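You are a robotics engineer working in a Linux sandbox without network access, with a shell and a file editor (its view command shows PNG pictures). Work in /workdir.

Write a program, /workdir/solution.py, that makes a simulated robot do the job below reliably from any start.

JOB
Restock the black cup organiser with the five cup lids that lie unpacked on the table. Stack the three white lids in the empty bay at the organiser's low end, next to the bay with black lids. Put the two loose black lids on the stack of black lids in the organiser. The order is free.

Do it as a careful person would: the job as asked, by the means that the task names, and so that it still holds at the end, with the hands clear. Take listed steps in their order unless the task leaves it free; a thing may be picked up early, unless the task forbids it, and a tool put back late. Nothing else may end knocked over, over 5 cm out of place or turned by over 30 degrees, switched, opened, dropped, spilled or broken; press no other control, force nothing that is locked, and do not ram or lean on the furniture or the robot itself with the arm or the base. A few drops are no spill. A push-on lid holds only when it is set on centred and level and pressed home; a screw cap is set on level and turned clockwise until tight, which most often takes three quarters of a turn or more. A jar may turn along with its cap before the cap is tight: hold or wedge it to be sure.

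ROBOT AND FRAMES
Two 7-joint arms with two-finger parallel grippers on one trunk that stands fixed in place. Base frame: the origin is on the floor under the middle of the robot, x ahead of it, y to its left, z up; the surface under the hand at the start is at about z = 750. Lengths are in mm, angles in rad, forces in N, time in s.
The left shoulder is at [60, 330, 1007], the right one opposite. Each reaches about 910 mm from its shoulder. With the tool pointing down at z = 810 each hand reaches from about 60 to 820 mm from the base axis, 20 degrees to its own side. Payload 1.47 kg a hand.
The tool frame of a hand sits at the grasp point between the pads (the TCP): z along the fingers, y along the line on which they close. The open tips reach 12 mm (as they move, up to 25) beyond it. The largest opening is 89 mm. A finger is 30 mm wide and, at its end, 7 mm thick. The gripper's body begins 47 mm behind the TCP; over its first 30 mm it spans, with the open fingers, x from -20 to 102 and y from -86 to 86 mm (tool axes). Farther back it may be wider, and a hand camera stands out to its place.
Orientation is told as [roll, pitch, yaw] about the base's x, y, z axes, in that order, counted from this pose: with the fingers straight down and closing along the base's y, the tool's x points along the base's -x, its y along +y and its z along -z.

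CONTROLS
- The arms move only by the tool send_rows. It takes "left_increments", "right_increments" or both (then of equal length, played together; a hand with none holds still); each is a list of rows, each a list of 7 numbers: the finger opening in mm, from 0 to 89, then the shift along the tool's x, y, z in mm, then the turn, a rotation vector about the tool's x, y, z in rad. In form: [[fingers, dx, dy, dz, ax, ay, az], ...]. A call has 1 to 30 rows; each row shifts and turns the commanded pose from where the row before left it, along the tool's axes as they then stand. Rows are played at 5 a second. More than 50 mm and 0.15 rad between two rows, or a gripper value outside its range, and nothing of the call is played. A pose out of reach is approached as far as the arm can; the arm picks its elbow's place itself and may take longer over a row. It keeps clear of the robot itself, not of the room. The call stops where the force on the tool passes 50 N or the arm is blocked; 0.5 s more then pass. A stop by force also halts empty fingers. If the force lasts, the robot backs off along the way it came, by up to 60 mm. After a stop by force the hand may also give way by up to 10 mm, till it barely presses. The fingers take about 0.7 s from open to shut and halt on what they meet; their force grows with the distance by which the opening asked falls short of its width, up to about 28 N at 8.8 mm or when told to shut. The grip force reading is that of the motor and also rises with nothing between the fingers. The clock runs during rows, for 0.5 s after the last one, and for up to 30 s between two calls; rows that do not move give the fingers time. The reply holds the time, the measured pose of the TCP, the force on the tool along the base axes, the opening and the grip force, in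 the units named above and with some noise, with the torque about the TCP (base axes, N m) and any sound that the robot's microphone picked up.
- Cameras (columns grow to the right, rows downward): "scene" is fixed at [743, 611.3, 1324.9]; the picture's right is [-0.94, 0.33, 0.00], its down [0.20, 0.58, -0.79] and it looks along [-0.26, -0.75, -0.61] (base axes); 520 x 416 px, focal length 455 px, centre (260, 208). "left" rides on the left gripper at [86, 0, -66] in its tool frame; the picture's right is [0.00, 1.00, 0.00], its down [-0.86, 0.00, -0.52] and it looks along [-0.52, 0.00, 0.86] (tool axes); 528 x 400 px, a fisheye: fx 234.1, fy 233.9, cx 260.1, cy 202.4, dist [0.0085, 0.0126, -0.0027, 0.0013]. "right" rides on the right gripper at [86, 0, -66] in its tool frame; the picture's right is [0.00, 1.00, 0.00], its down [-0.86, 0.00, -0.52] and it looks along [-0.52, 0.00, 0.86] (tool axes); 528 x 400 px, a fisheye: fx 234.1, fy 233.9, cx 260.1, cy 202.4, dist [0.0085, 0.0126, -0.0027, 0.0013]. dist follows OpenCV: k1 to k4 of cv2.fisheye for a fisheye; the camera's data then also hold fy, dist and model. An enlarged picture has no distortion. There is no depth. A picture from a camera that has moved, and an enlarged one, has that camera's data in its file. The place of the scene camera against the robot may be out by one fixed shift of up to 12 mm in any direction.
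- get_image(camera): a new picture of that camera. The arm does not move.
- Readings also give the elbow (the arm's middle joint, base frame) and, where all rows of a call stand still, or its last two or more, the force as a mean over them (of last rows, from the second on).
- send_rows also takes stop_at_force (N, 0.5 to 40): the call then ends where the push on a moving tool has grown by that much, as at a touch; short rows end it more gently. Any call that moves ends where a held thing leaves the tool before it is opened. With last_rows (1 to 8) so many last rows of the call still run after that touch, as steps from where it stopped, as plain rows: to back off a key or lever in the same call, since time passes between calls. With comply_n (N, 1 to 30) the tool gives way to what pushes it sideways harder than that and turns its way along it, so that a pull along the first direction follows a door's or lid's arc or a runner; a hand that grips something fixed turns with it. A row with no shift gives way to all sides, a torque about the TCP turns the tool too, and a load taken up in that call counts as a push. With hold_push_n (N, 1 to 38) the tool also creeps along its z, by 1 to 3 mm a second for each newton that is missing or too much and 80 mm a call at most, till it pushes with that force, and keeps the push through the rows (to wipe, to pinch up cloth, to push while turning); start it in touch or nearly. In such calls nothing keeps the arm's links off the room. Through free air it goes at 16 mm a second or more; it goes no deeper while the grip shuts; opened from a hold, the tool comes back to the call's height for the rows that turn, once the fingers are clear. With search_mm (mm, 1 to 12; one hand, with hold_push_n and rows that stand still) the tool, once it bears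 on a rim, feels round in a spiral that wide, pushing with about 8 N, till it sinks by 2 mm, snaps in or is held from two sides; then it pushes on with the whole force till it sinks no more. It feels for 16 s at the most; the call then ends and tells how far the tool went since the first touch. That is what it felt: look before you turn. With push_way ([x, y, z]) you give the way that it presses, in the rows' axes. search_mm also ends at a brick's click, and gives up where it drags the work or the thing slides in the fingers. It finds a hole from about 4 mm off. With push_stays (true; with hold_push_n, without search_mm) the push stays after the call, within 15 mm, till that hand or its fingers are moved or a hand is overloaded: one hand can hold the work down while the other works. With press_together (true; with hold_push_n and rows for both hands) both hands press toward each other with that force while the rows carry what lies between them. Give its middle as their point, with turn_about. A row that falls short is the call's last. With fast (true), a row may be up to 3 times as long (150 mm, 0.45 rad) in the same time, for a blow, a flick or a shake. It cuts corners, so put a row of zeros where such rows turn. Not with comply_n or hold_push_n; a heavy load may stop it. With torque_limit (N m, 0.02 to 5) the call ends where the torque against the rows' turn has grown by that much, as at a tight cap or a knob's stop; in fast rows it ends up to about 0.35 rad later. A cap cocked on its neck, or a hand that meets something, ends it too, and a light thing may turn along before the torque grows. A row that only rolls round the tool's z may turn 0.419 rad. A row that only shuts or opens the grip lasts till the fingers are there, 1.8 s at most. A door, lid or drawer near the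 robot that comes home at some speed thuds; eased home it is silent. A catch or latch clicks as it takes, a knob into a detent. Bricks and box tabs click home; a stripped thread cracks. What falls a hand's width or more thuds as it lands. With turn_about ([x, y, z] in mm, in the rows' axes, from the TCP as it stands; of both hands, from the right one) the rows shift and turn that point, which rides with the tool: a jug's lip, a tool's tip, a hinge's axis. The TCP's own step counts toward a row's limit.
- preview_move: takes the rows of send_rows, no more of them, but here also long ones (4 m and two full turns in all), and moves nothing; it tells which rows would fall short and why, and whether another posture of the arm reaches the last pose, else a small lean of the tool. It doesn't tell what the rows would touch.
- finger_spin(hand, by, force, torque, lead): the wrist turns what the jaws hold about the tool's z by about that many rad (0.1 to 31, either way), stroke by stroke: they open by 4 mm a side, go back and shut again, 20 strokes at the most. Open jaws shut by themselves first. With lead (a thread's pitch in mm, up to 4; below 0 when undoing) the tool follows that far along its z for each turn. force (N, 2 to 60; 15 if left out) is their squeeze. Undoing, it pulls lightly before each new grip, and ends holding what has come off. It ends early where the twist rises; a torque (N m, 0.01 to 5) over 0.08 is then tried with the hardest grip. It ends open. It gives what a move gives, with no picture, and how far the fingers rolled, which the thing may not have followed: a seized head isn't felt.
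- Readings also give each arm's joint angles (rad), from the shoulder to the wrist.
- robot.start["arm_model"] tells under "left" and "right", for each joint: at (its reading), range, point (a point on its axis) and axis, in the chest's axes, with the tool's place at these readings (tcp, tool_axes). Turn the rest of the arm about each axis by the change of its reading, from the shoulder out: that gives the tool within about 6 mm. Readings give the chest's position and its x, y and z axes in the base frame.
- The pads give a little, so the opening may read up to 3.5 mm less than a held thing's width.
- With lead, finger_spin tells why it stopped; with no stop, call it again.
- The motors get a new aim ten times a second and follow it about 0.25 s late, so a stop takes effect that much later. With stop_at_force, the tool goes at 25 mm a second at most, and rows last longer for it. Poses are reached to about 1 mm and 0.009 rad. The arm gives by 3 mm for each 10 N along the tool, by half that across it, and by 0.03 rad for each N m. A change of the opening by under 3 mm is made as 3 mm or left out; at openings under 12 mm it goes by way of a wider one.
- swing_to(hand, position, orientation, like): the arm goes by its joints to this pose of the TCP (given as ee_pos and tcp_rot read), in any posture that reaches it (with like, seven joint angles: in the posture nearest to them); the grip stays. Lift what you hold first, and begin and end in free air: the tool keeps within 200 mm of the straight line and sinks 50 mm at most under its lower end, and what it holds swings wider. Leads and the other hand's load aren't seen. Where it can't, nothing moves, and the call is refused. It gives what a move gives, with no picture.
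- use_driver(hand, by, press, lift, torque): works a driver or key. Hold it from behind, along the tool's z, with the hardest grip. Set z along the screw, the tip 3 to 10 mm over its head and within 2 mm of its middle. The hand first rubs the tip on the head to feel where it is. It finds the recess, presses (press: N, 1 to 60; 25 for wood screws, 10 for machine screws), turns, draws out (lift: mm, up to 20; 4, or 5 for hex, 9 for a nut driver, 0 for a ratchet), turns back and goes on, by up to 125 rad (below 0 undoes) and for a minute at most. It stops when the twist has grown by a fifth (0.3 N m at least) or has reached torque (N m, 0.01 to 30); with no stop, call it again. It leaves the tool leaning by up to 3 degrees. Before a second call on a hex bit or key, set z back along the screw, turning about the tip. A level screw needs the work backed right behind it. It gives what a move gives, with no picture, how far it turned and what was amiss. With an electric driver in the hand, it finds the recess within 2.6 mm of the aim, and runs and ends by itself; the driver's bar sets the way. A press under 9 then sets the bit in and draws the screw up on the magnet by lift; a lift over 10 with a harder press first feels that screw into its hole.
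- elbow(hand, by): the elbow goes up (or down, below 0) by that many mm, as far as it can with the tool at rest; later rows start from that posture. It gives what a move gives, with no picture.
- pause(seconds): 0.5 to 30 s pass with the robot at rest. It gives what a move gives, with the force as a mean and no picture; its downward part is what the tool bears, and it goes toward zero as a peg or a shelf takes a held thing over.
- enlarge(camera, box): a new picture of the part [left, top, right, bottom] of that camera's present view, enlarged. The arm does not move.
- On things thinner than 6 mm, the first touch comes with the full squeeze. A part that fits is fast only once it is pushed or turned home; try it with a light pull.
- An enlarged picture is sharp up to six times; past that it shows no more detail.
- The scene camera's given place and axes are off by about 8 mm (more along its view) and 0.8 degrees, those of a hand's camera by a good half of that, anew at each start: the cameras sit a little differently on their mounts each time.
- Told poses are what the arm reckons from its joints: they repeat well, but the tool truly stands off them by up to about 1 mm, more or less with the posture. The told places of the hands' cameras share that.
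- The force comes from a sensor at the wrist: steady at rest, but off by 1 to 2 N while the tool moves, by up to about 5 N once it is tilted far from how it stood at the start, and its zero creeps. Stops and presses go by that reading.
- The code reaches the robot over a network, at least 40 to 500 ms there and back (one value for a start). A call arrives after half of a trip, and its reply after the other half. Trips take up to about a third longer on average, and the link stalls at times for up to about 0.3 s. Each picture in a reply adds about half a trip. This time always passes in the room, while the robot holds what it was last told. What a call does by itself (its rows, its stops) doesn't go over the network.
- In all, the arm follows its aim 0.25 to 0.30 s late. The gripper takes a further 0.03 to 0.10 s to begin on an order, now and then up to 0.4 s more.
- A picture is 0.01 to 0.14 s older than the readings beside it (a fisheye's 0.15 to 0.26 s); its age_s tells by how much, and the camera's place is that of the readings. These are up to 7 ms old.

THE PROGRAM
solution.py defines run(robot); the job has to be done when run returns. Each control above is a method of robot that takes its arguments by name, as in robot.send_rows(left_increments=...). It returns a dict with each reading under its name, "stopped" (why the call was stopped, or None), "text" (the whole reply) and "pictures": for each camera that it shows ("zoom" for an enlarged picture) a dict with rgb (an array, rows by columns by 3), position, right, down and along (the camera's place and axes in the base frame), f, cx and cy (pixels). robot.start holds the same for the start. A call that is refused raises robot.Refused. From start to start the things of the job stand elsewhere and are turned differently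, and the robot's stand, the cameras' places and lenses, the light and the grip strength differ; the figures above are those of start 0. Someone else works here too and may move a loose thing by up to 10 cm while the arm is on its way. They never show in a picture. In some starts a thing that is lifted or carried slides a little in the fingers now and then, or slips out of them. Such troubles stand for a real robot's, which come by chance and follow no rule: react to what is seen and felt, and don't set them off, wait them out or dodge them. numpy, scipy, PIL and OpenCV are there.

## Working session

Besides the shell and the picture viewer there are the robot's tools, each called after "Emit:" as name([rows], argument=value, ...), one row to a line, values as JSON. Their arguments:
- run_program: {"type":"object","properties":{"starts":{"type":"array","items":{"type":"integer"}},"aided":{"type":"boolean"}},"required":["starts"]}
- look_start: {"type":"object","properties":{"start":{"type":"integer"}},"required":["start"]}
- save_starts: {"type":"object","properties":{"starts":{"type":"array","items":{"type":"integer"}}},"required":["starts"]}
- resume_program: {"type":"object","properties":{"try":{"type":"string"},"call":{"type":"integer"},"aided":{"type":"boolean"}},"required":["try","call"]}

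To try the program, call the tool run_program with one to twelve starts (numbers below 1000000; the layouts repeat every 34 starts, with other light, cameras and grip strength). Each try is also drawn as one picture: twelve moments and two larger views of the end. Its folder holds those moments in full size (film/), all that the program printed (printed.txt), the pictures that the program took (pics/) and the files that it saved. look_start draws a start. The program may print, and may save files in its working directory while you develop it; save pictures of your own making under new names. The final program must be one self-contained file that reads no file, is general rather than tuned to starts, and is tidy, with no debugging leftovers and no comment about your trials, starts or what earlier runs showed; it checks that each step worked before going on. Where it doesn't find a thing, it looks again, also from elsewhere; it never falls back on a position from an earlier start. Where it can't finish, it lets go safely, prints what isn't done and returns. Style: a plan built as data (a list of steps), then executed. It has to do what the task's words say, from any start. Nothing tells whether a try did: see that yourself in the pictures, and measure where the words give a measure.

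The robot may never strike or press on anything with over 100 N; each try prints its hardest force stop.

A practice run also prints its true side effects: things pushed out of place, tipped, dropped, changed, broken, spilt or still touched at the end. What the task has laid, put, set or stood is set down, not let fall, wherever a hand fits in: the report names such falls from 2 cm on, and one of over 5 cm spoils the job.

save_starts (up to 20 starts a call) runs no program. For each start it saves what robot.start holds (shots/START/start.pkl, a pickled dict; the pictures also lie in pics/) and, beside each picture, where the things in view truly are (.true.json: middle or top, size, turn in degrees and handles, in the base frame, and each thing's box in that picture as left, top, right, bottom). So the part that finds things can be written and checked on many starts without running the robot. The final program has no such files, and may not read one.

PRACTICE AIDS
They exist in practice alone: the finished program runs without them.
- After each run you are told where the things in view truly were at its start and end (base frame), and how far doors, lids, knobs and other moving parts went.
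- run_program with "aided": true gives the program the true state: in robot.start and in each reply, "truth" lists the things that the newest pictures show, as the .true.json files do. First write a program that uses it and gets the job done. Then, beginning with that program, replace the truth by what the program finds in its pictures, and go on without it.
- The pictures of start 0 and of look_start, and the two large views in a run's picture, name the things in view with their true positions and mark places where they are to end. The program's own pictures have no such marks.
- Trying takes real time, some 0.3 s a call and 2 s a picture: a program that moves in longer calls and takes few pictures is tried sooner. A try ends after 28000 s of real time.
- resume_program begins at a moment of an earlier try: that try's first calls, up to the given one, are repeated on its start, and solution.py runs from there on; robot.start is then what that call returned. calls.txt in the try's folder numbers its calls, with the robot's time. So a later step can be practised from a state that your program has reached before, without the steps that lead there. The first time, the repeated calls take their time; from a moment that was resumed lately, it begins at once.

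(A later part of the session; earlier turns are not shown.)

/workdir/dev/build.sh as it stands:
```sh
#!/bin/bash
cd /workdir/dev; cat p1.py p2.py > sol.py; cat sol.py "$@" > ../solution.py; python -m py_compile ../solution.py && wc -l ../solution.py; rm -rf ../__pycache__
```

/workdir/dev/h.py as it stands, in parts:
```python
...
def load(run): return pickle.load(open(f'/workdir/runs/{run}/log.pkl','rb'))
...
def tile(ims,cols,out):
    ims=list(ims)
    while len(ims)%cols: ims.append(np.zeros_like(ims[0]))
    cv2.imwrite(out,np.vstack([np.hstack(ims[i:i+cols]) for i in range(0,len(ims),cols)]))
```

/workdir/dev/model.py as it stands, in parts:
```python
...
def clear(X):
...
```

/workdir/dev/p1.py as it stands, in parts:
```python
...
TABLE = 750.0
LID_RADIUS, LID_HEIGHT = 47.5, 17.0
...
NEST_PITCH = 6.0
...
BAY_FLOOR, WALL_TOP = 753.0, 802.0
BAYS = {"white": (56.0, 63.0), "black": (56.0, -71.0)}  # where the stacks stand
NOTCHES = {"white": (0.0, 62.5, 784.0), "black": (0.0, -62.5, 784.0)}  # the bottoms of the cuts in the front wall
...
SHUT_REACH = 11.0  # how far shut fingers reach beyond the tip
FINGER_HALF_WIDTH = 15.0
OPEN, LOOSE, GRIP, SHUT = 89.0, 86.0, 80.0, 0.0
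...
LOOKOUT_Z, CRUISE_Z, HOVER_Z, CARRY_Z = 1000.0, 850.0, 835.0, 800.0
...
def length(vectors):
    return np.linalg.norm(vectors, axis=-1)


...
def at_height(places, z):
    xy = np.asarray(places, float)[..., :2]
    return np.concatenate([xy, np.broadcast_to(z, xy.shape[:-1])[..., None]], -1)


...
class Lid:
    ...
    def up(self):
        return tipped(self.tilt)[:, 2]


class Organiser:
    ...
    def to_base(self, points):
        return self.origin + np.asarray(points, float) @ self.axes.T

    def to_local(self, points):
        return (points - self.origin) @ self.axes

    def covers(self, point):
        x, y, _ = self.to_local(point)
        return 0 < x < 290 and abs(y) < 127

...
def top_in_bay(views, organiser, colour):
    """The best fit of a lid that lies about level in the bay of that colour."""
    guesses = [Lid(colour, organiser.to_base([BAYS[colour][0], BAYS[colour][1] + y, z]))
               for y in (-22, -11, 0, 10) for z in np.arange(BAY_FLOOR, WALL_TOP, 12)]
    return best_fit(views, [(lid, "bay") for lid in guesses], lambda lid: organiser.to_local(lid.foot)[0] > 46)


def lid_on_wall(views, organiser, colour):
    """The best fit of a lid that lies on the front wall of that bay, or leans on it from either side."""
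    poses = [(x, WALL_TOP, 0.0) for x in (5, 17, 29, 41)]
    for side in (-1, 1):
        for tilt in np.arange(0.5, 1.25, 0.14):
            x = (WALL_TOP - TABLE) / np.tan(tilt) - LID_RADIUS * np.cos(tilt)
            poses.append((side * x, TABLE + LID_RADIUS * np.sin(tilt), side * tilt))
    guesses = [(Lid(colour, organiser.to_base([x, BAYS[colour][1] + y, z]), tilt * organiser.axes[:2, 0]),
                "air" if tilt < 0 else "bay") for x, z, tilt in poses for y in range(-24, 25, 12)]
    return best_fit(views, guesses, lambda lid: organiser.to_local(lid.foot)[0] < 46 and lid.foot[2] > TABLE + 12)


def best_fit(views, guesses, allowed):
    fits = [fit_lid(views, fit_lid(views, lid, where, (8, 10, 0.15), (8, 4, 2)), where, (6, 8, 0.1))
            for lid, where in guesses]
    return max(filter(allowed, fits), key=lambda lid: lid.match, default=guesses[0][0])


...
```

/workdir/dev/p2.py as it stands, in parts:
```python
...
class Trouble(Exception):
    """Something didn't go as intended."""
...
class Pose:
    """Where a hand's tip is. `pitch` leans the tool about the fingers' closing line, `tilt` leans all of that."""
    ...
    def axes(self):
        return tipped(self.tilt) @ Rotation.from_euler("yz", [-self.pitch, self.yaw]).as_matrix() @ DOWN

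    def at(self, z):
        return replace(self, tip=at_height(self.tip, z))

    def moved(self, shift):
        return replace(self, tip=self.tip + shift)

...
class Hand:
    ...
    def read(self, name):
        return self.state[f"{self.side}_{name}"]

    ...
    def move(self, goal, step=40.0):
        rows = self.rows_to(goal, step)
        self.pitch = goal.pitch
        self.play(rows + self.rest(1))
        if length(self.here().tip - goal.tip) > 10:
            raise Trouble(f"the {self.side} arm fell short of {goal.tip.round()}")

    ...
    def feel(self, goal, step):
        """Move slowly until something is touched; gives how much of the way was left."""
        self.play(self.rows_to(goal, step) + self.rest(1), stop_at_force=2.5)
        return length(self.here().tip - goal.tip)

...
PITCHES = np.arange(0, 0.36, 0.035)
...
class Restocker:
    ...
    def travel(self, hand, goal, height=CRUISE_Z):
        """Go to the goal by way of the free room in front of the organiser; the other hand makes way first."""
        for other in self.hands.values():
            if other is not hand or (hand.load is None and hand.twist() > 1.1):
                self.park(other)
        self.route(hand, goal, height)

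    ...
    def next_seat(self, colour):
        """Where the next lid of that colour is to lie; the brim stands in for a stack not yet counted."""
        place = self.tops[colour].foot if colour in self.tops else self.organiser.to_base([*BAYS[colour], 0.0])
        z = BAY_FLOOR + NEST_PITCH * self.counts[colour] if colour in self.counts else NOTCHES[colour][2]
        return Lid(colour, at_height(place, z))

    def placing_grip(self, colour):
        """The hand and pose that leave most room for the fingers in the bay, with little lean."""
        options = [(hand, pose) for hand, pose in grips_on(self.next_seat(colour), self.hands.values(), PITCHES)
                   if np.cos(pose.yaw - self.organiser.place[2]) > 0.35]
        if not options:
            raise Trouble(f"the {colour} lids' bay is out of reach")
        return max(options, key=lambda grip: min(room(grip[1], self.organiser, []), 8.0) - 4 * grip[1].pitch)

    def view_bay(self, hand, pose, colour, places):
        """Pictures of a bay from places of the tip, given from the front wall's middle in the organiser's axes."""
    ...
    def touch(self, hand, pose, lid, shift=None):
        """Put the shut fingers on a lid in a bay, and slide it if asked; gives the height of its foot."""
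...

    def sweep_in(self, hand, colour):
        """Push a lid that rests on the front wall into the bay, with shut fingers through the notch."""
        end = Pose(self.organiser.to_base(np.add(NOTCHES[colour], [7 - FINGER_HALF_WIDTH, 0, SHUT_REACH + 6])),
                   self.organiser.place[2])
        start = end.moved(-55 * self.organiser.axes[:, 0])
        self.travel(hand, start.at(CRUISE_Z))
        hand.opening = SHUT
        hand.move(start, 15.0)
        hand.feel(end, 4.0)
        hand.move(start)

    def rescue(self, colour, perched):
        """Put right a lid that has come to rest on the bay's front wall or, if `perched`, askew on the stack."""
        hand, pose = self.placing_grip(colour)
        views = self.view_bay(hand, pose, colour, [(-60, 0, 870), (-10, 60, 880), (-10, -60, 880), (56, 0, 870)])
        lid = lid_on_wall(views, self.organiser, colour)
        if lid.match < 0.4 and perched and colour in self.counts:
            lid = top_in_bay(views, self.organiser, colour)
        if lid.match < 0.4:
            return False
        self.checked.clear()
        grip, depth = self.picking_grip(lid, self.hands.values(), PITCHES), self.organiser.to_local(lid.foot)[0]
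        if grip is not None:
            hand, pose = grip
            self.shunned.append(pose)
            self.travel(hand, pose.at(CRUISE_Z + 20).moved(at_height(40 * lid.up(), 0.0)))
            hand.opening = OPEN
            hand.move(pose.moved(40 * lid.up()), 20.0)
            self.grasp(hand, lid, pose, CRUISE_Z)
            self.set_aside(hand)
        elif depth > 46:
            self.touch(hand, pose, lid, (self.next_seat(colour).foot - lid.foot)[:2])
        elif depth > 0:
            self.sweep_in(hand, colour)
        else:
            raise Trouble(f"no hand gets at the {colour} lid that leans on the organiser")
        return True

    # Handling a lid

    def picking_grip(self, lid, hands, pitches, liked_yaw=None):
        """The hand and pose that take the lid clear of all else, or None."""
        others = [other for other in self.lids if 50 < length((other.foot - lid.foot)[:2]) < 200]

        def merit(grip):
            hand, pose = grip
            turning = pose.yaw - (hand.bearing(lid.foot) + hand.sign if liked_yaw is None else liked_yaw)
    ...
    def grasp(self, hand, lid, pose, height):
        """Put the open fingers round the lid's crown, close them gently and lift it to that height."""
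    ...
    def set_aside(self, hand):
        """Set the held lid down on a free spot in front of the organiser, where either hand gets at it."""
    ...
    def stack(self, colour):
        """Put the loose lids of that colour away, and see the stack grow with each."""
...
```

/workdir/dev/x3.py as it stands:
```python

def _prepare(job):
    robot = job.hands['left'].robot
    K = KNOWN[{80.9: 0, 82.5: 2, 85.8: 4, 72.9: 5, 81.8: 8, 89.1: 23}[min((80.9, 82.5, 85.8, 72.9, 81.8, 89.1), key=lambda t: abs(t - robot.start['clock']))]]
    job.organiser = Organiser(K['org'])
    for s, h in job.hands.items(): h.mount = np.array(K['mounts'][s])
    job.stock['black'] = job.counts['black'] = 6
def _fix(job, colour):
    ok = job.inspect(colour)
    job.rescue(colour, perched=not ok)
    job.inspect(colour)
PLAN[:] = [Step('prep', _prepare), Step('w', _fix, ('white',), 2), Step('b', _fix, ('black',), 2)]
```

View /workdir/runs/020_start0/film.png

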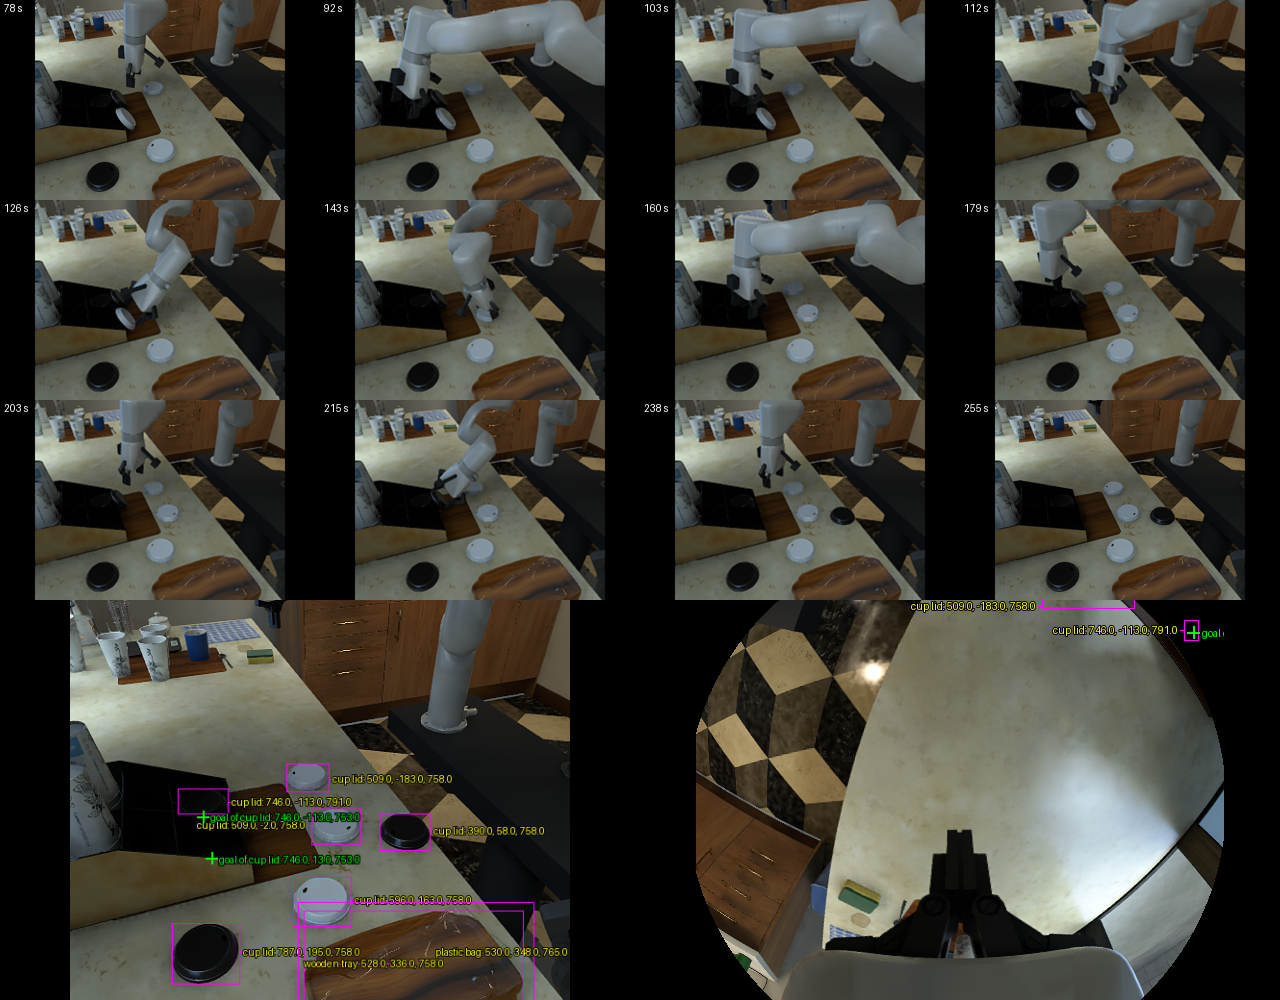

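Emit:
resume_program(try="018_start8", call=61, aided=true)

```text
start 8: the program ran to its end; ended at 223 s after 91 calls; force stops 0; side effects: none; picture: runs/021_start8/film.png
truly, at the start (base frame, mm): cup lid middle [503.0, 206.0, 758.0], turned -29.0 degrees; front left organiser bay top [696.0, 63.0, 753.0], turned -90.0 degrees; cup lid middle [431.0, 51.0, 758.0], turned -81.0 degrees; cup lid middle [380.0, -79.0, 758.0], turned 13.0 degrees; cup lid middle [513.0, -134.0, 758.0], turned -12.0 degrees; front right organiser bay top [695.0, -63.0, 753.0], turned -90.0 degrees; cup lid middle [779.0, 204.0, 758.0], turned 172.0 degrees; cup lid middle [696.0, -63.0, 785.0], turned 30.0 degrees; cup lid middle [696.0, -63.0, 791.0], turned 120.0 degrees; plastic bag middle [480.0, 398.0, 765.0]; wooden tray middle [478.0, 386.0, 758.0], turned -90.0 degrees; paper cup middle [876.0, -63.0, 923.0], turned 112.0 degrees; paper cup middle [876.0, -63.0, 907.0], turned 157.0 degrees; paper cup middle [876.0, -63.0, 892.0], turned -158.0 degrees; paper cup middle [876.0, -63.0, 876.0], turned -113.0 degrees; paper cup middle [876.0, -63.0, 860.0], turned -68.0 degrees
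truly, at the end (base frame, mm): cup lid middle [503.0, 206.0, 758.0], turned -29.0 degrees; front left organiser bay top [696.0, 63.0, 753.0], turned -90.0 degrees; cup lid middle [688.0, 71.0, 777.0], turned -79.0 degrees; cup lid middle [380.0, -79.0, 758.0], turned 13.0 degrees; cup lid middle [501.0, 10.0, 758.0], turned -12.0 degrees; front right organiser bay top [695.0, -63.0, 753.0], turned -90.0 degrees; cup lid middle [779.0, 204.0, 758.0], turned 172.0 degrees; cup lid middle [696.0, -63.0, 761.0], turned 30.0 degrees; cup lid middle [696.0, -63.0, 767.0], turned 120.0 degrees; cup lid middle [696.0, -63.0, 773.0], turned -150.0 degrees; cup lid middle [696.0, -63.0, 779.0], turned -60.0 degrees; cup lid middle [696.0, -63.0, 785.0], turned 30.0 degrees; cup lid middle [696.0, -63.0, 791.0], turned 120.0 degrees; plastic bag middle [480.0, 398.0, 765.0]; wooden tray middle [478.0, 386.0, 758.0], turned -90.0 degrees
All five lids are stacked.
```

Emit:
resume_program(try="018_start5", call=55, aided=true)

```text
start 5: the program ran to its end; ended at 205 s after 86 calls; force stops 0; side effects: none; picture: runs/022_start5/film.png
truly, at the start (base frame, mm): cup lid middle [528.0, 217.0, 758.0], turned -178.0 degrees; front left organiser bay top [646.0, 63.0, 753.0], turned -90.0 degrees; cup lid middle [321.0, 114.0, 758.0], turned 148.0 degrees; cup lid middle [318.0, -75.0, 758.0], turned 87.0 degrees; cup lid middle [463.0, -205.0, 758.0], turned 125.0 degrees; front right organiser bay top [645.0, -63.0, 753.0], turned -90.0 degrees; cup lid middle [658.0, 294.0, 758.0], turned 23.0 degrees; cup lid middle [646.0, -63.0, 785.0], turned 30.0 degrees; cup lid middle [646.0, -63.0, 791.0], turned 120.0 degrees; plastic bag middle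 [430.0, 398.0, 765.0]; wooden tray middle [428.0, 386.0, 758.0], turned -90.0 degrees; paper cup middle [826.0, -63.0, 923.0], turned 112.0 degrees; paper cup middle [826.0, -63.0, 907.0], turned 157.0 degrees; paper cup middle [826.0, -63.0, 892.0], turned -158.0 degrees; cup organiser middle [735.0, 8.0, 818.0], turned -90.0 degrees; paper cup middle [826.0, 42.0, 907.0], turned 67.0 degrees
truly, at the end (base frame, mm): cup lid middle [528.0, 217.0, 758.0], turned -178.0 degrees; front left organiser bay top [646.0, 63.0, 753.0], turned -90.0 degrees; cup lid middle [649.0, 80.0, 761.0], turned 156.0 degrees; cup lid middle [318.0, -75.0, 758.0], turned 87.0 degrees; cup lid middle [470.0, 9.0, 758.0], turned 124.0 degrees; front right organiser bay top [645.0, -63.0, 753.0], turned -90.0 degrees; cup lid middle [658.0, 294.0, 758.0], turned 23.0 degrees; cup lid middle [646.0, -63.0, 761.0], turned 30.0 degrees; cup lid middle [646.0, -63.0, 767.0], turned 120.0 degrees; cup lid middle [646.0, -63.0, 773.0], turned -150.0 degrees; cup lid middle [646.0, -63.0, 779.0], turned -60.0 degrees; cup lid middle [646.0, -63.0, 785.0], turned 30.0 degrees; cup lid middle [646.0, -63.0, 791.0], turned 120.0 degrees; plastic bag middle [430.0, 398.0, 765.0]; wooden tray middle [428.0, 386.0, 758.0], turned -90.0 degrees
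All five lids are stacked.
```

Emit:
resume_program(try="018_start23", call=69, aided=true)

```text
start 23: the program ran to its end; ended at 213 s after 82 calls; force stops 0; side effects: bag lid white was dropped, not set down; picture: runs/023_start23/film.png
truly, at the start (base frame, mm): cup lid middle [421.0, 228.0, 758.0], turned 93.0 degrees; front left organiser bay top [646.0, 63.0, 753.0], turned -90.0 degrees; cup lid middle [337.0, 69.0, 758.0], turned 154.0 degrees; cup lid middle [340.0, -74.0, 758.0], turned 110.0 degrees; cup lid middle [452.0, -230.0, 758.0], turned -45.0 degrees; front right organiser bay top [645.0, -63.0, 753.0], turned -90.0 degrees; cup lid middle [696.0, 230.0, 758.0], turned -111.0 degrees; cup lid middle [646.0, -63.0, 785.0], turned 30.0 degrees; cup lid middle [646.0, -63.0, 791.0], turned 120.0 degrees; plastic bag middle [430.0, 398.0, 765.0]; wooden tray middle [428.0, 386.0, 758.0], turned -90.0 degrees; paper cup middle [826.0, 42.0, 907.0], turned 67.0 degrees; paper cup middle [826.0, 42.0, 892.0], turned 112.0 degrees; cup organiser middle [735.0, 8.0, 818.0], turned -90.0 degrees; paper cup middle [826.0, -63.0, 923.0], turned 112.0 degrees; paper cup middle [826.0, -63.0, 907.0], turned 157.0 degrees
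truly, at the end (base frame, mm): cup lid middle [421.0, 228.0, 758.0], turned 93.0 degrees; front left organiser bay top [646.0, 63.0, 753.0], turned -90.0 degrees; cup lid middle [651.0, 66.0, 761.0], turned 178.0 degrees; cup lid middle [340.0, -74.0, 758.0], turned 110.0 degrees; cup lid middle [469.0, 10.0, 758.0], turned -40.0 degrees; front right organiser bay top [645.0, -63.0, 753.0], turned -90.0 degrees; cup lid middle [696.0, 230.0, 758.0], turned -111.0 degrees; cup lid middle [646.0, -63.0, 761.0], turned 30.0 degrees; cup lid middle [646.0, -63.0, 767.0], turned 120.0 degrees; cup lid middle [646.0, -63.0, 773.0], turned -150.0 degrees; cup lid middle [646.0, -63.0, 779.0], turned -60.0 degrees; cup lid middle [646.0, -63.0, 785.0], turned 30.0 degrees; cup lid middle [646.0, -63.0, 791.0], turned 120.0 degrees; plastic bag middle [430.0, 398.0, 765.0]; wooden tray middle [428.0, 386.0, 758.0], turned -90.0 degrees
All five lids are stacked.
```

```bash
cd /workdir/runs; for r in 021_start8 022_start5 023_start23; do echo == $r; cat $r/log.txt; done
```

```text
== 021_start8
  91 #7 inspect i1 white org [640.9   7.6  -0. ] True n 0 empty
 102 #18   wall i5 [ 29.2  63.4 781.8] [36.9  0.2] 0.80 err [-0.2 -0.4 -0.4] 39
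 120 #24   swept
 120 #24 rescue white True
 137 #37   touch 774.0 seen 757.8 true 768.50 tilt [ 1.5 -5.4] 0.37 pitch 0.11
 137 #37 inspect i7 white org [640.8   7.   -0. ] False n 0 empty
 156 #49   touch 800.5 seen 784.7 true 782.50 tilt [ 8.4 -0.5] 0.37 pitch 0.00
 156 #49 inspect i9 black org [640.5   7.6  -0.1] False n 6 empty
 166 #60   wall i13 [ 25.8 -71.4 800.5] [1.  1.6] 0.70 err [ 0.7 -0.5 -1. ] 3
 180 #64   grasp stray right yaw -1.34 pitch 0.00 room 15.79
 186 #68    fingers 80.00 84.00 10.00 tip [666.1 -63.2 811.6] closeup 0.10 [-26.   24.2 -16.6]
 190 #71   lower right [500.1   8.7 760.3] yaw -1.34 pitch 0.00 room 65.51
 199 #76    stop right [500.5, 8.8, 773.1] [-0.3, -0.1, 0.6] touch 
 202 #78 rescue black True
 217 #89   touch 783.0 seen 781.2 true 782.50 tilt [-0.1  1.3] 0.84 pitch 0.00
 217 #89 inspect i15 black org [640.2   7.8  -0. ] True n 6 [696.2 -62.7 783. ] [ 0. -0.] 0.65 err [0.2 0.3 0.5] tilt 0
 223 #91 end; real 244.30 jmax [0.5 1.  0.6 2.  0.5 1.4 2.5]
== 022_start5
  90 #11   touch 753.2 seen 752.6 true 752.50 tilt [-0.6  0.4] 0.98 pitch 0.14
  90 #11 inspect i1 white org [590.2   8.   -0.1] True n 1 [648.8  80.  753. ] [-0.  0.] 0.94 err [-0.2 -0.   0.5] tilt 0
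 101 #22   wall i5 [  3.5  35.7 804.4] [5.4 9.4] 0.29 err [-54.7 -35.5  51.7] 0
 101 #22 rescue white False
 124 #34   touch 753.2 seen 751.7 true 752.50 tilt [-0.6 -0. ] 0.94 pitch 0.25
 124 #34 inspect i7 white org [590.    8.2  -0.2] True n 1 [649.2  79.6 753. ] [-0.  0.] 0.83 err [ 0.2 -0.4  0.5] tilt 0
 144 #46   touch 799.4 seen 782.5 true 782.50 tilt [2.2 4. ] 0.43 pitch 0.00
 144 #46 inspect i9 black org [590.4   8.1  -0. ] False n 6 empty
 153 #57   wall i13 [ 11.5 -71.7 801.3] [1.6 1.6] 0.68 err [ 0.9  0.3 -1.3] 4
 167 #61   grasp stray right yaw -1.09 pitch 0.00 room 16.36
 171 #64    fingers 80.00 83.20 9.80 tip [602.5 -63.6 812.4] closeup 0.15 [ -6.   17.5 -27.8]
 176 #67   lower right [470.3   8.  760.3] yaw -1.09 pitch 0.00 room 51.66
 182 #70    stop right [470.5, 7.6, 774.3] [-0.2, -0.1, 0.3] touch 
 185 #72 rescue black True
 199 #83   touch 782.8 seen 781.5 true 782.50 tilt [0.4 2.1] 0.61 pitch 0.00
 199 #83 inspect i15 black org [590.4   8.3  -0. ] True n 6 [647.2 -62.3 783. ] [0. 0.] 0.58 err [1.2 0.7 0.5] tilt 0
 205 #86 end; real 310.41 jmax [0.5 0.8 0.6 2.1 0.7 1.3 2.5]
== 023_start23
 106 #11   touch 753.4 seen 752.2 true 752.50 tilt [-0.5  0.3] 0.97 pitch 0.14
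 106 #11 inspect i1 white org [590.4   7.6  -0.1] True n 1 [650.7  66.9 753. ] [0. 0.] 0.97 err [-0.3 -0.1  0.5] tilt 0
 116 #22   wall i5 [ 19.3  39.6 793.9] [4.  9.8] 0.30 err [-40.  -18.3  41.3] 0
 116 #22 rescue white False
 138 #34   touch 753.6 seen 752.3 true 752.50 tilt [-0.8 -0. ] 0.97 pitch 0.11
 138 #34 inspect i7 white org [590.5   7.8  -0.1] True n 1 [650.7  66.6 753. ] [-0.  0.] 0.99 err [ 0.7 -0.4  0.5] tilt 0
 151 #42 inspect i9 black org [590.3   7.6  -0. ] False n 6 empty
 162 #53   wall i13 [ 40.1 -73.5 798.6] [-0.1  2.5] 0.77 err [ 1.8 -1.3 -2.9] 2
 174 #57   grasp stray right yaw -0.92 pitch 0.00 room 8.02
 181 #61    fingers 80.00 83.70 12.60 tip [629.9 -65.  809.6] closeup 0.14 [-38.5  26.8 -18.6]
 185 #64   lower right [469.8   8.1 760.3] yaw -0.92 pitch 0.00 room 57.42
 191 #67    stop right [470.5, 8.0, 772.7] [-0.2, -0.1, 0.7] touch 
 194 #69 rescue black True
 208 #80   touch 783.3 seen 780.0 true 782.50 tilt [-0.4  2.2] 0.87 pitch 0.00
 208 #80 inspect i15 black org [590.3   8.    0. ] True n 6 [646.6 -62.7 783. ] [ 0. -0.] 0.56 err [0.6 0.3 0.5] tilt 0
 213 #82 end; real 207.62 jmax [0.5 0.8 0.6 2.  0.6 1.3 2.5]
```

```bash
cd /workdir/dev; python - <<'E'
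from h import *
L=load('021_start8')
ims=[]
for i in (1,2,5,6,7):
    l=L[i]; im=l['pic']['rgb'][...,::-1].astype(np.float32); ims.append((255*(im/im.max())**.6).astype(np.uint8))
    print(i,l['tag'],[(t['centre'],t['tilt']) for t in l['truth'] if t['name']=='cup lid' and t['centre'][2]>762 and t['centre'][1]>0])
tile(ims,3,'m1.png')
E
```

```text
1 inspect [([675.0, 71.0, 789.0], 39)]
2 rescue [([675.0, 71.0, 789.0], 39)]
5 rescue [([675.0, 71.0, 789.0], 39)]
6 inspect [([689.0, 71.0, 777.0], 20)]
7 inspect [([689.0, 71.0, 777.0], 20)]
```

View /workdir/dev/m1.png

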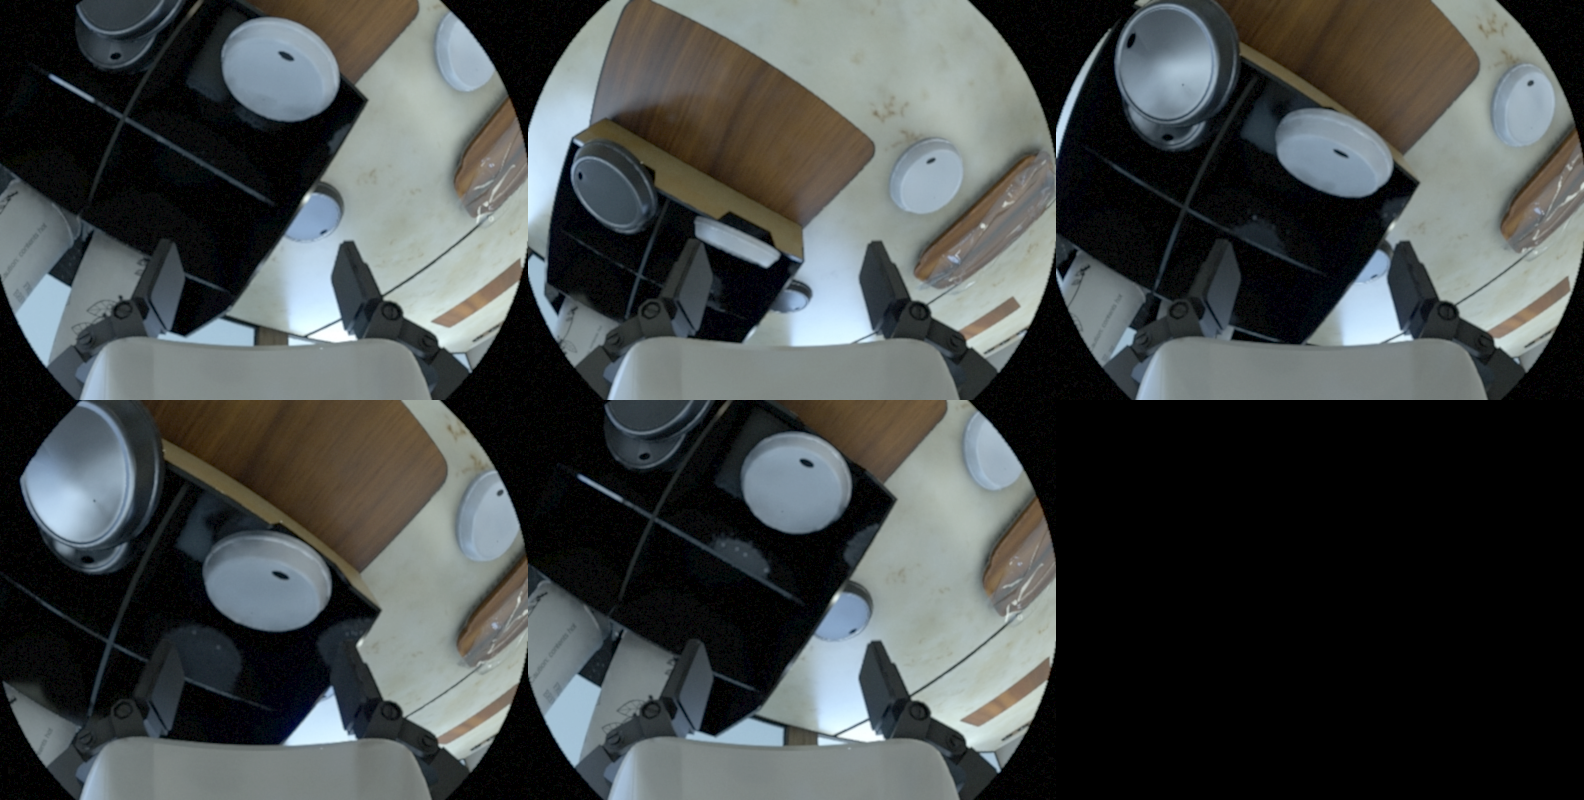

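```bash
cd /workdir/dev; python - <<'E'
s=open('p1.py').read()
old=s[s.index("def lid_on_wall"):s.index("def best_fit")]
new='''def lid_on_wall(views, organiser, colour):
    """The best fit of a lid that lies on the front wall of that bay or in its notch, or leans on it."""
    poses = [(x, WALL_TOP, 0.0) for x in (5, 17, 29, 41)] + [(45, 769, 0.35), (45, 777, 0.2)]
    for side in (-1, 1):
        for tilt in np.arange(0.5, 1.25, 0.14):
            x = (WALL_TOP - TABLE) / np.tan(tilt) - LID_RADIUS * np.cos(tilt)
            poses.append((side * x, TABLE + LID_RADIUS * np.sin(tilt), side * tilt))
    guesses = [(Lid(colour, organiser.to_base([x, BAYS[colour][1] + y, z]), tilt * organiser.axes[:2, 0]),
                "air" if tilt < 0 else "bay") for x, z, tilt in poses for y in range(-24, 25, 12)]

    def on_wall(lid):
        highest = lid.foot[2] + LID_RADIUS * np.sin(length(lid.tilt))
        return organiser.to_local(lid.foot)[0] < 50 and highest > NOTCHES[colour][2] - 6
    return best_fit(views, guesses, on_wall)


'''
s=s.replace(old,new); open('p1.py','w').write(s)
s=open('p2.py').read()
old=s[s.index("    def sweep_in"):s.index("    # Handling a lid")]
new='''    def sweep_in(self, hand, colour):
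        """Push a lid that rests on the front wall into the bay, with shut fingers through the notch."""
        over_stack = self.next_seat(colour).foot[2] - NEST_PITCH + LID_HEIGHT < NOTCHES[colour][2]
        end = np.add(NOTCHES[colour], [(24 if over_stack else 7) - FINGER_HALF_WIDTH, 0, SHUT_REACH + 5])
        end = Pose(self.organiser.to_base(end), self.organiser.place[2])
        start = end.moved(-70 * self.organiser.axes[:, 0])
        self.travel(hand, start.at(CRUISE_Z))
        hand.opening = SHUT
        hand.move(start, 15.0)
        hand.feel(end, 4.0)
        hand.move(start)

    def rescue(self, colour, perched):
        """Put right a lid that has come to rest on the bay's front wall or, if `perched`, askew on the stack."""
        hand, pose = self.placing_grip(colour)
        views = self.view_bay(hand, pose, colour, [(-60, 0, 870), (-10, 60, 880), (-10, -60, 880), (56, 0, 870)])
        lid = lid_on_wall(views, self.organiser, colour)
        on_wall = lid.match > 0.4
        if not on_wall and perched and colour in self.counts:
            lid = top_in_bay(views, self.organiser, colour)
        if lid.match <= 0.4:
            return False
        self.checked.clear()
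        grip = self.picking_grip(lid, self.hands.values(), PITCHES)
        if grip is not None:
            hand, pose = grip
            self.shunned.append(pose)
            self.travel(hand, pose.at(CRUISE_Z + 20).moved(at_height(40 * lid.up(), 0.0)))
            hand.opening = OPEN
            hand.move(pose.moved(40 * lid.up()), 20.0)
            self.grasp(hand, lid, pose, CRUISE_Z)
            self.set_aside(hand)
        elif not on_wall:
            self.touch(hand, pose, lid, (self.next_seat(colour).foot - lid.foot)[:2])
        elif self.organiser.covers(lid.foot):
            self.sweep_in(hand, colour)
        else:
            raise Trouble(f"no hand gets at the {colour} lid that leans on the organiser")
        return True

'''
s=s.replace(old,new); open('p2.py','w').write(s)
E
sed -i "s/^PLAN\[:\] = .*/PLAN[:] = [Step('prep', _prepare), Step('w', _fix, ('white',), 2), Step('b', _fix, ('black',), 2)][:_N]/; s/^def _prepare(job):/_N = 2\ndef _prepare(job):/" x3.py; ./build.sh shim.py known.py x3.py
```

```text
1125 ../solution.py
```

Emit:
resume_program(try="018_start8", call=61, aided=true)

```text
start 8: the program ran to its end; ended at 146 s after 39 calls; force stops 0; side effects: none; picture: runs/024_start8/film.png
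truly, at the start (base frame, mm): cup lid middle [503.0, 206.0, 758.0], turned -29.0 degrees; front left organiser bay top [696.0, 63.0, 753.0], turned -90.0 degrees; cup lid middle [431.0, 51.0, 758.0], turned -81.0 degrees; cup lid middle [380.0, -79.0, 758.0], turned 13.0 degrees; cup lid middle [513.0, -134.0, 758.0], turned -12.0 degrees; front right organiser bay top [695.0, -63.0, 753.0], turned -90.0 degrees; cup lid middle [779.0, 204.0, 758.0], turned 172.0 degrees; cup lid middle [696.0, -63.0, 785.0], turned 30.0 degrees; cup lid middle [696.0, -63.0, 791.0], turned 120.0 degrees; plastic bag middle [480.0, 398.0, 765.0]; wooden tray middle [478.0, 386.0, 758.0], turned -90.0 degrees; paper cup middle [876.0, -63.0, 923.0], turned 112.0 degrees; paper cup middle [876.0, -63.0, 907.0], turned 157.0 degrees; paper cup middle [876.0, -63.0, 892.0], turned -158.0 degrees; paper cup middle [876.0, -63.0, 876.0], turned -113.0 degrees; paper cup middle [876.0, -63.0, 860.0], turned -68.0 degrees
truly, at the end (base frame, mm): cup lid middle [503.0, 206.0, 758.0], turned -29.0 degrees; front left organiser bay top [696.0, 63.0, 753.0], turned -90.0 degrees; cup lid middle [692.0, 71.0, 761.0], turned -79.0 degrees; cup lid middle [380.0, -79.0, 758.0], turned 13.0 degrees; cup lid middle [665.0, -63.0, 810.0], turned -12.0 degrees; front right organiser bay top [695.0, -63.0, 753.0], turned -90.0 degrees; cup lid middle [779.0, 204.0, 758.0], turned 172.0 degrees; cup lid middle [696.0, -63.0, 761.0], turned 30.0 degrees; cup lid middle [696.0, -63.0, 767.0], turned 120.0 degrees; cup lid middle [696.0, -63.0, 773.0], turned -150.0 degrees; cup lid middle [696.0, -63.0, 779.0], turned -60.0 degrees; cup lid middle [696.0, -63.0, 785.0], turned 30.0 degrees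; cup lid middle [696.0, -63.0, 791.0], turned 120.0 degrees; plastic bag middle [480.0, 398.0, 765.0]; wooden tray middle [478.0, 386.0, 758.0], turned -90.0 degrees
All five lids are stacked.
```

```bash
cd /workdir/dev; ./build.sh shim.py; cat summ.py | head -40
```

```text
1110 ../solution.py
import json,pickle,glob
for s in range(34):
    d=pickle.load(open(f'shots/{s}/start.pkl','rb'))
    T={}
    for c in ['scene','left','right']:
        for t in json.load(open(f'shots/{s}/pics/000_{c}.true.json'))['things']:
            T[(t['name'],tuple(t.get('centre',t.get('top',[]))))]=t
    print('---',s,d['left_ee_pos'],d['right_ee_pos'],d['left_tcp_rot'],d['right_tcp_rot'],d['pictures']['scene']['position'],d['chest position'])
    print('  lids',[tuple(int(a) for a in k[1]) for k in T if k[0]=='cup lid'], set(tuple(t['size']) for k,t in T.items() if k[0]=='cup lid'))
    for k,t in T.items():
        if k[0] not in('cup lid','paper cup'): print('  ',k,t.get('size'),t.get('yaw'))
    print('   cups',[tuple(int(a) for a in k[1]) for k in T if k[0]=='paper cup'])
```

Emit:
run_program(starts=[26,27,30,31], aided=true)

```text
start 26: the program ran to its end; ended at 548 s after 285 calls; force stops 0; side effects: none; picture: runs/025_start26/film.png
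truly, at the start (base frame, mm): cup lid middle [569.0, 224.0, 758.0], turned -15.0 degrees; front left organiser bay top [746.0, 63.0, 753.0], turned -90.0 degrees; cup lid middle [440.0, 29.0, 758.0], turned 78.0 degrees; cup lid middle [520.0, -90.0, 758.0], turned -90.0 degrees; cup lid middle [582.0, -244.0, 758.0], turned 153.0 degrees; front right organiser bay top [745.0, -63.0, 753.0], turned -90.0 degrees; cup lid middle [772.0, 240.0, 758.0], turned -122.0 degrees; cup lid middle [746.0, -63.0, 785.0], turned 30.0 degrees; cup lid middle [746.0, -63.0, 791.0], turned 120.0 degrees; plastic bag middle [530.0, 398.0, 765.0]; wooden tray middle [528.0, 386.0, 758.0], turned -90.0 degrees
truly, at the end (base frame, mm): front left organiser bay top [746.0, 63.0, 753.0], turned -90.0 degrees; cup lid middle [749.0, 72.0, 767.0], turned 76.0 degrees; cup lid middle [749.0, 72.0, 774.0], turned -90.0 degrees; cup lid middle [747.0, -63.0, 798.0], turned 154.0 degrees; front right organiser bay top [745.0, -63.0, 753.0], turned -90.0 degrees; cup lid middle [748.0, -63.0, 804.0], turned -138.0 degrees; cup lid middle [747.0, -63.0, 761.0], turned 30.0 degrees; cup lid middle [747.0, -63.0, 767.0], turned 120.0 degrees; cup lid middle [747.0, -63.0, 773.0], turned -150.0 degrees; cup lid middle [747.0, -63.0, 779.0], turned -60.0 degrees; cup lid middle [747.0, -63.0, 785.0], turned 30.0 degrees; cup lid middle [748.0, -63.0, 791.0], turned 120.0 degrees; plastic bag middle [530.0, 398.0, 765.0]; wooden tray middle [528.0, 386.0, 758.0], turned -90.0 degrees
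stack the black lids: the black lid has moved
stack the black lids: the black lid is not where it was
All five lids are stacked.

start 27: the program ran to its end; ended at 512 s after 266 calls; force stops 0; side effects: none; picture: runs/025_start27/film.png
truly, at the start (base frame, mm): cup lid middle [590.0, 166.0, 758.0], turned -169.0 degrees; front left organiser bay top [746.0, 63.0, 753.0], turned -90.0 degrees; cup lid middle [520.0, 50.0, 758.0], turned -90.0 degrees; cup lid middle [481.0, -85.0, 758.0], turned 147.0 degrees; cup lid middle [598.0, -283.0, 758.0], turned -106.0 degrees; cup lid middle [749.0, 285.0, 758.0], turned -101.0 degrees; cup lid middle [746.0, -63.0, 785.0], turned 30.0 degrees; cup lid middle [746.0, -63.0, 791.0], turned 120.0 degrees; paper cup middle [926.0, -63.0, 923.0], turned 112.0 degrees; paper cup middle [926.0, -63.0, 907.0], turned 157.0 degrees; plastic bag middle [530.0, 398.0, 765.0]; wooden tray middle [528.0, 386.0, 758.0], turned -90.0 degrees; cup organiser middle [835.0, 8.0, 818.0], turned -90.0 degrees; paper cup middle [926.0, 42.0, 907.0], turned 67.0 degrees; paper cup middle [926.0, 42.0, 892.0], turned 112.0 degrees; paper cup middle [926.0, 42.0, 876.0], turned 157.0 degrees
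truly, at the end (base frame, mm): cup lid middle [748.0, 71.0, 768.0], turned -168.0 degrees; front left organiser bay top [746.0, 63.0, 753.0], turned -90.0 degrees; cup lid middle [748.0, 71.0, 774.0], turned 147.0 degrees; cup lid middle [747.0, -63.0, 797.0], turned -106.0 degrees; front right organiser bay top [745.0, -63.0, 753.0], turned -90.0 degrees; cup lid middle [747.0, -63.0, 803.0], turned -109.0 degrees; cup lid middle [747.0, -63.0, 761.0], turned 29.0 degrees; cup lid middle [747.0, -63.0, 767.0], turned 119.0 degrees; cup lid middle [747.0, -63.0, 773.0], turned -151.0 degrees; cup lid middle [747.0, -63.0, 779.0], turned -61.0 degrees; cup lid middle [747.0, -63.0, 785.0], turned 29.0 degrees; cup lid middle [747.0, -63.0, 791.0], turned 119.0 degrees; plastic bag middle [530.0, 398.0, 765.0]; wooden tray middle [528.0, 386.0, 758.0], turned -90.0 degrees
All five lids are stacked.

start 30: the program ran to its end; ended at 444 s after 268 calls; force stops 0; side effects: none; picture: runs/025_start30/film.png
truly, at the start (base frame, mm): cup lid middle [587.0, 213.0, 758.0], turned 154.0 degrees; front left organiser bay top [746.0, 63.0, 753.0], turned -90.0 degrees; cup lid middle [553.0, 34.0, 758.0], turned -152.0 degrees; cup lid middle [520.0, -90.0, 758.0], turned -90.0 degrees; cup lid middle [592.0, -244.0, 758.0], turned -137.0 degrees; cup lid middle [784.0, 310.0, 758.0], turned -117.0 degrees; cup lid middle [746.0, -63.0, 785.0], turned 30.0 degrees; cup lid middle [746.0, -63.0, 791.0], turned 120.0 degrees; plastic bag middle [530.0, 398.0, 765.0]; wooden tray middle [528.0, 386.0, 758.0], turned -90.0 degrees
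truly, at the end (base frame, mm): cup lid middle [749.0, 73.0, 767.0], turned 157.0 degrees; front left organiser bay top [746.0, 63.0, 753.0], turned -90.0 degrees; cup lid middle [749.0, 73.0, 761.0], turned -154.0 degrees; cup lid middle [749.0, 73.0, 773.0], turned -91.0 degrees; cup lid middle [747.0, -62.0, 798.0], turned -136.0 degrees; front right organiser bay top [745.0, -63.0, 753.0], turned -90.0 degrees; cup lid middle [747.0, -62.0, 804.0], turned -114.0 degrees; cup lid middle [747.0, -62.0, 761.0], turned 29.0 degrees; cup lid middle [747.0, -62.0, 767.0], turned 119.0 degrees; cup lid middle [747.0, -62.0, 773.0], turned -151.0 degrees; cup lid middle [747.0, -62.0, 779.0], turned -61.0 degrees; cup lid middle [747.0, -62.0, 785.0], turned 29.0 degrees; cup lid middle [747.0, -62.0, 791.0], turned 119.0 degrees; plastic bag middle [530.0, 398.0, 765.0]; wooden tray middle [528.0, 386.0, 758.0], turned -90.0 degrees
All five lids are stacked.

start 31: the program ran to its end; ended at 551 s after 293 calls; force stops 0; side effects: none; picture: runs/025_start31/film.png
truly, at the start (base frame, mm): cup lid middle [557.0, 132.0, 758.0], turned 137.0 degrees; front left organiser bay top [746.0, 13.0, 753.0], turned -90.0 degrees; cup lid middle [414.0, 5.0, 758.0], turned -109.0 degrees; cup lid middle [455.0, -146.0, 758.0], turned 116.0 degrees; cup lid middle [693.0, -267.0, 758.0], turned -162.0 degrees; cup lid middle [755.0, 188.0, 758.0], turned 18.0 degrees; cup lid middle [746.0, -113.0, 785.0], turned 30.0 degrees; cup lid middle [746.0, -113.0, 791.0], turned 120.0 degrees; paper cup middle [926.0, -113.0, 923.0], turned 112.0 degrees; paper cup middle [926.0, -113.0, 907.0], turned 157.0 degrees; plastic bag middle [530.0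, 348.0, 765.0]; paper cup middle [926.0, -113.0, 892.0], turned -158.0 degrees; wooden tray middle [528.0, 336.0, 758.0], turned -90.0 degrees; paper cup middle [926.0, -113.0, 876.0], turned -113.0 degrees; cup organiser middle [835.0, -42.0, 818.0], turned -90.0 degrees
truly, at the end (base frame, mm): front left organiser bay top [746.0, 13.0, 753.0], turned -90.0 degrees; cup lid middle [745.0, 21.0, 767.0], turned -109.0 degrees; cup lid middle [745.0, 21.0, 773.0], turned 114.0 degrees; cup lid middle [748.0, -114.0, 798.0], turned -161.0 degrees; front right organiser bay top [745.0, -113.0, 753.0], turned -90.0 degrees; cup lid middle [748.0, -114.0, 804.0], turned 5.0 degrees; cup lid middle [748.0, -114.0, 761.0], turned 30.0 degrees; cup lid middle [748.0, -114.0, 767.0], turned 120.0 degrees; cup lid middle [748.0, -114.0, 773.0], turned -150.0 degrees; cup lid middle [748.0, -114.0, 779.0], turned -60.0 degrees; cup lid middle [748.0, -114.0, 785.0], turned 30.0 degrees; cup lid middle [748.0, -114.0, 791.0], turned 120.0 degrees; plastic bag middle [530.0, 348.0, 765.0]; wooden tray middle [528.0, 336.0, 758.0], turned -90.0 degrees
stack the white lids: the left arm was stopped: stopped in row 7 (left hand): the held thing left the tool; the commanded pose is now the measured one
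All five lids are stacked.
```

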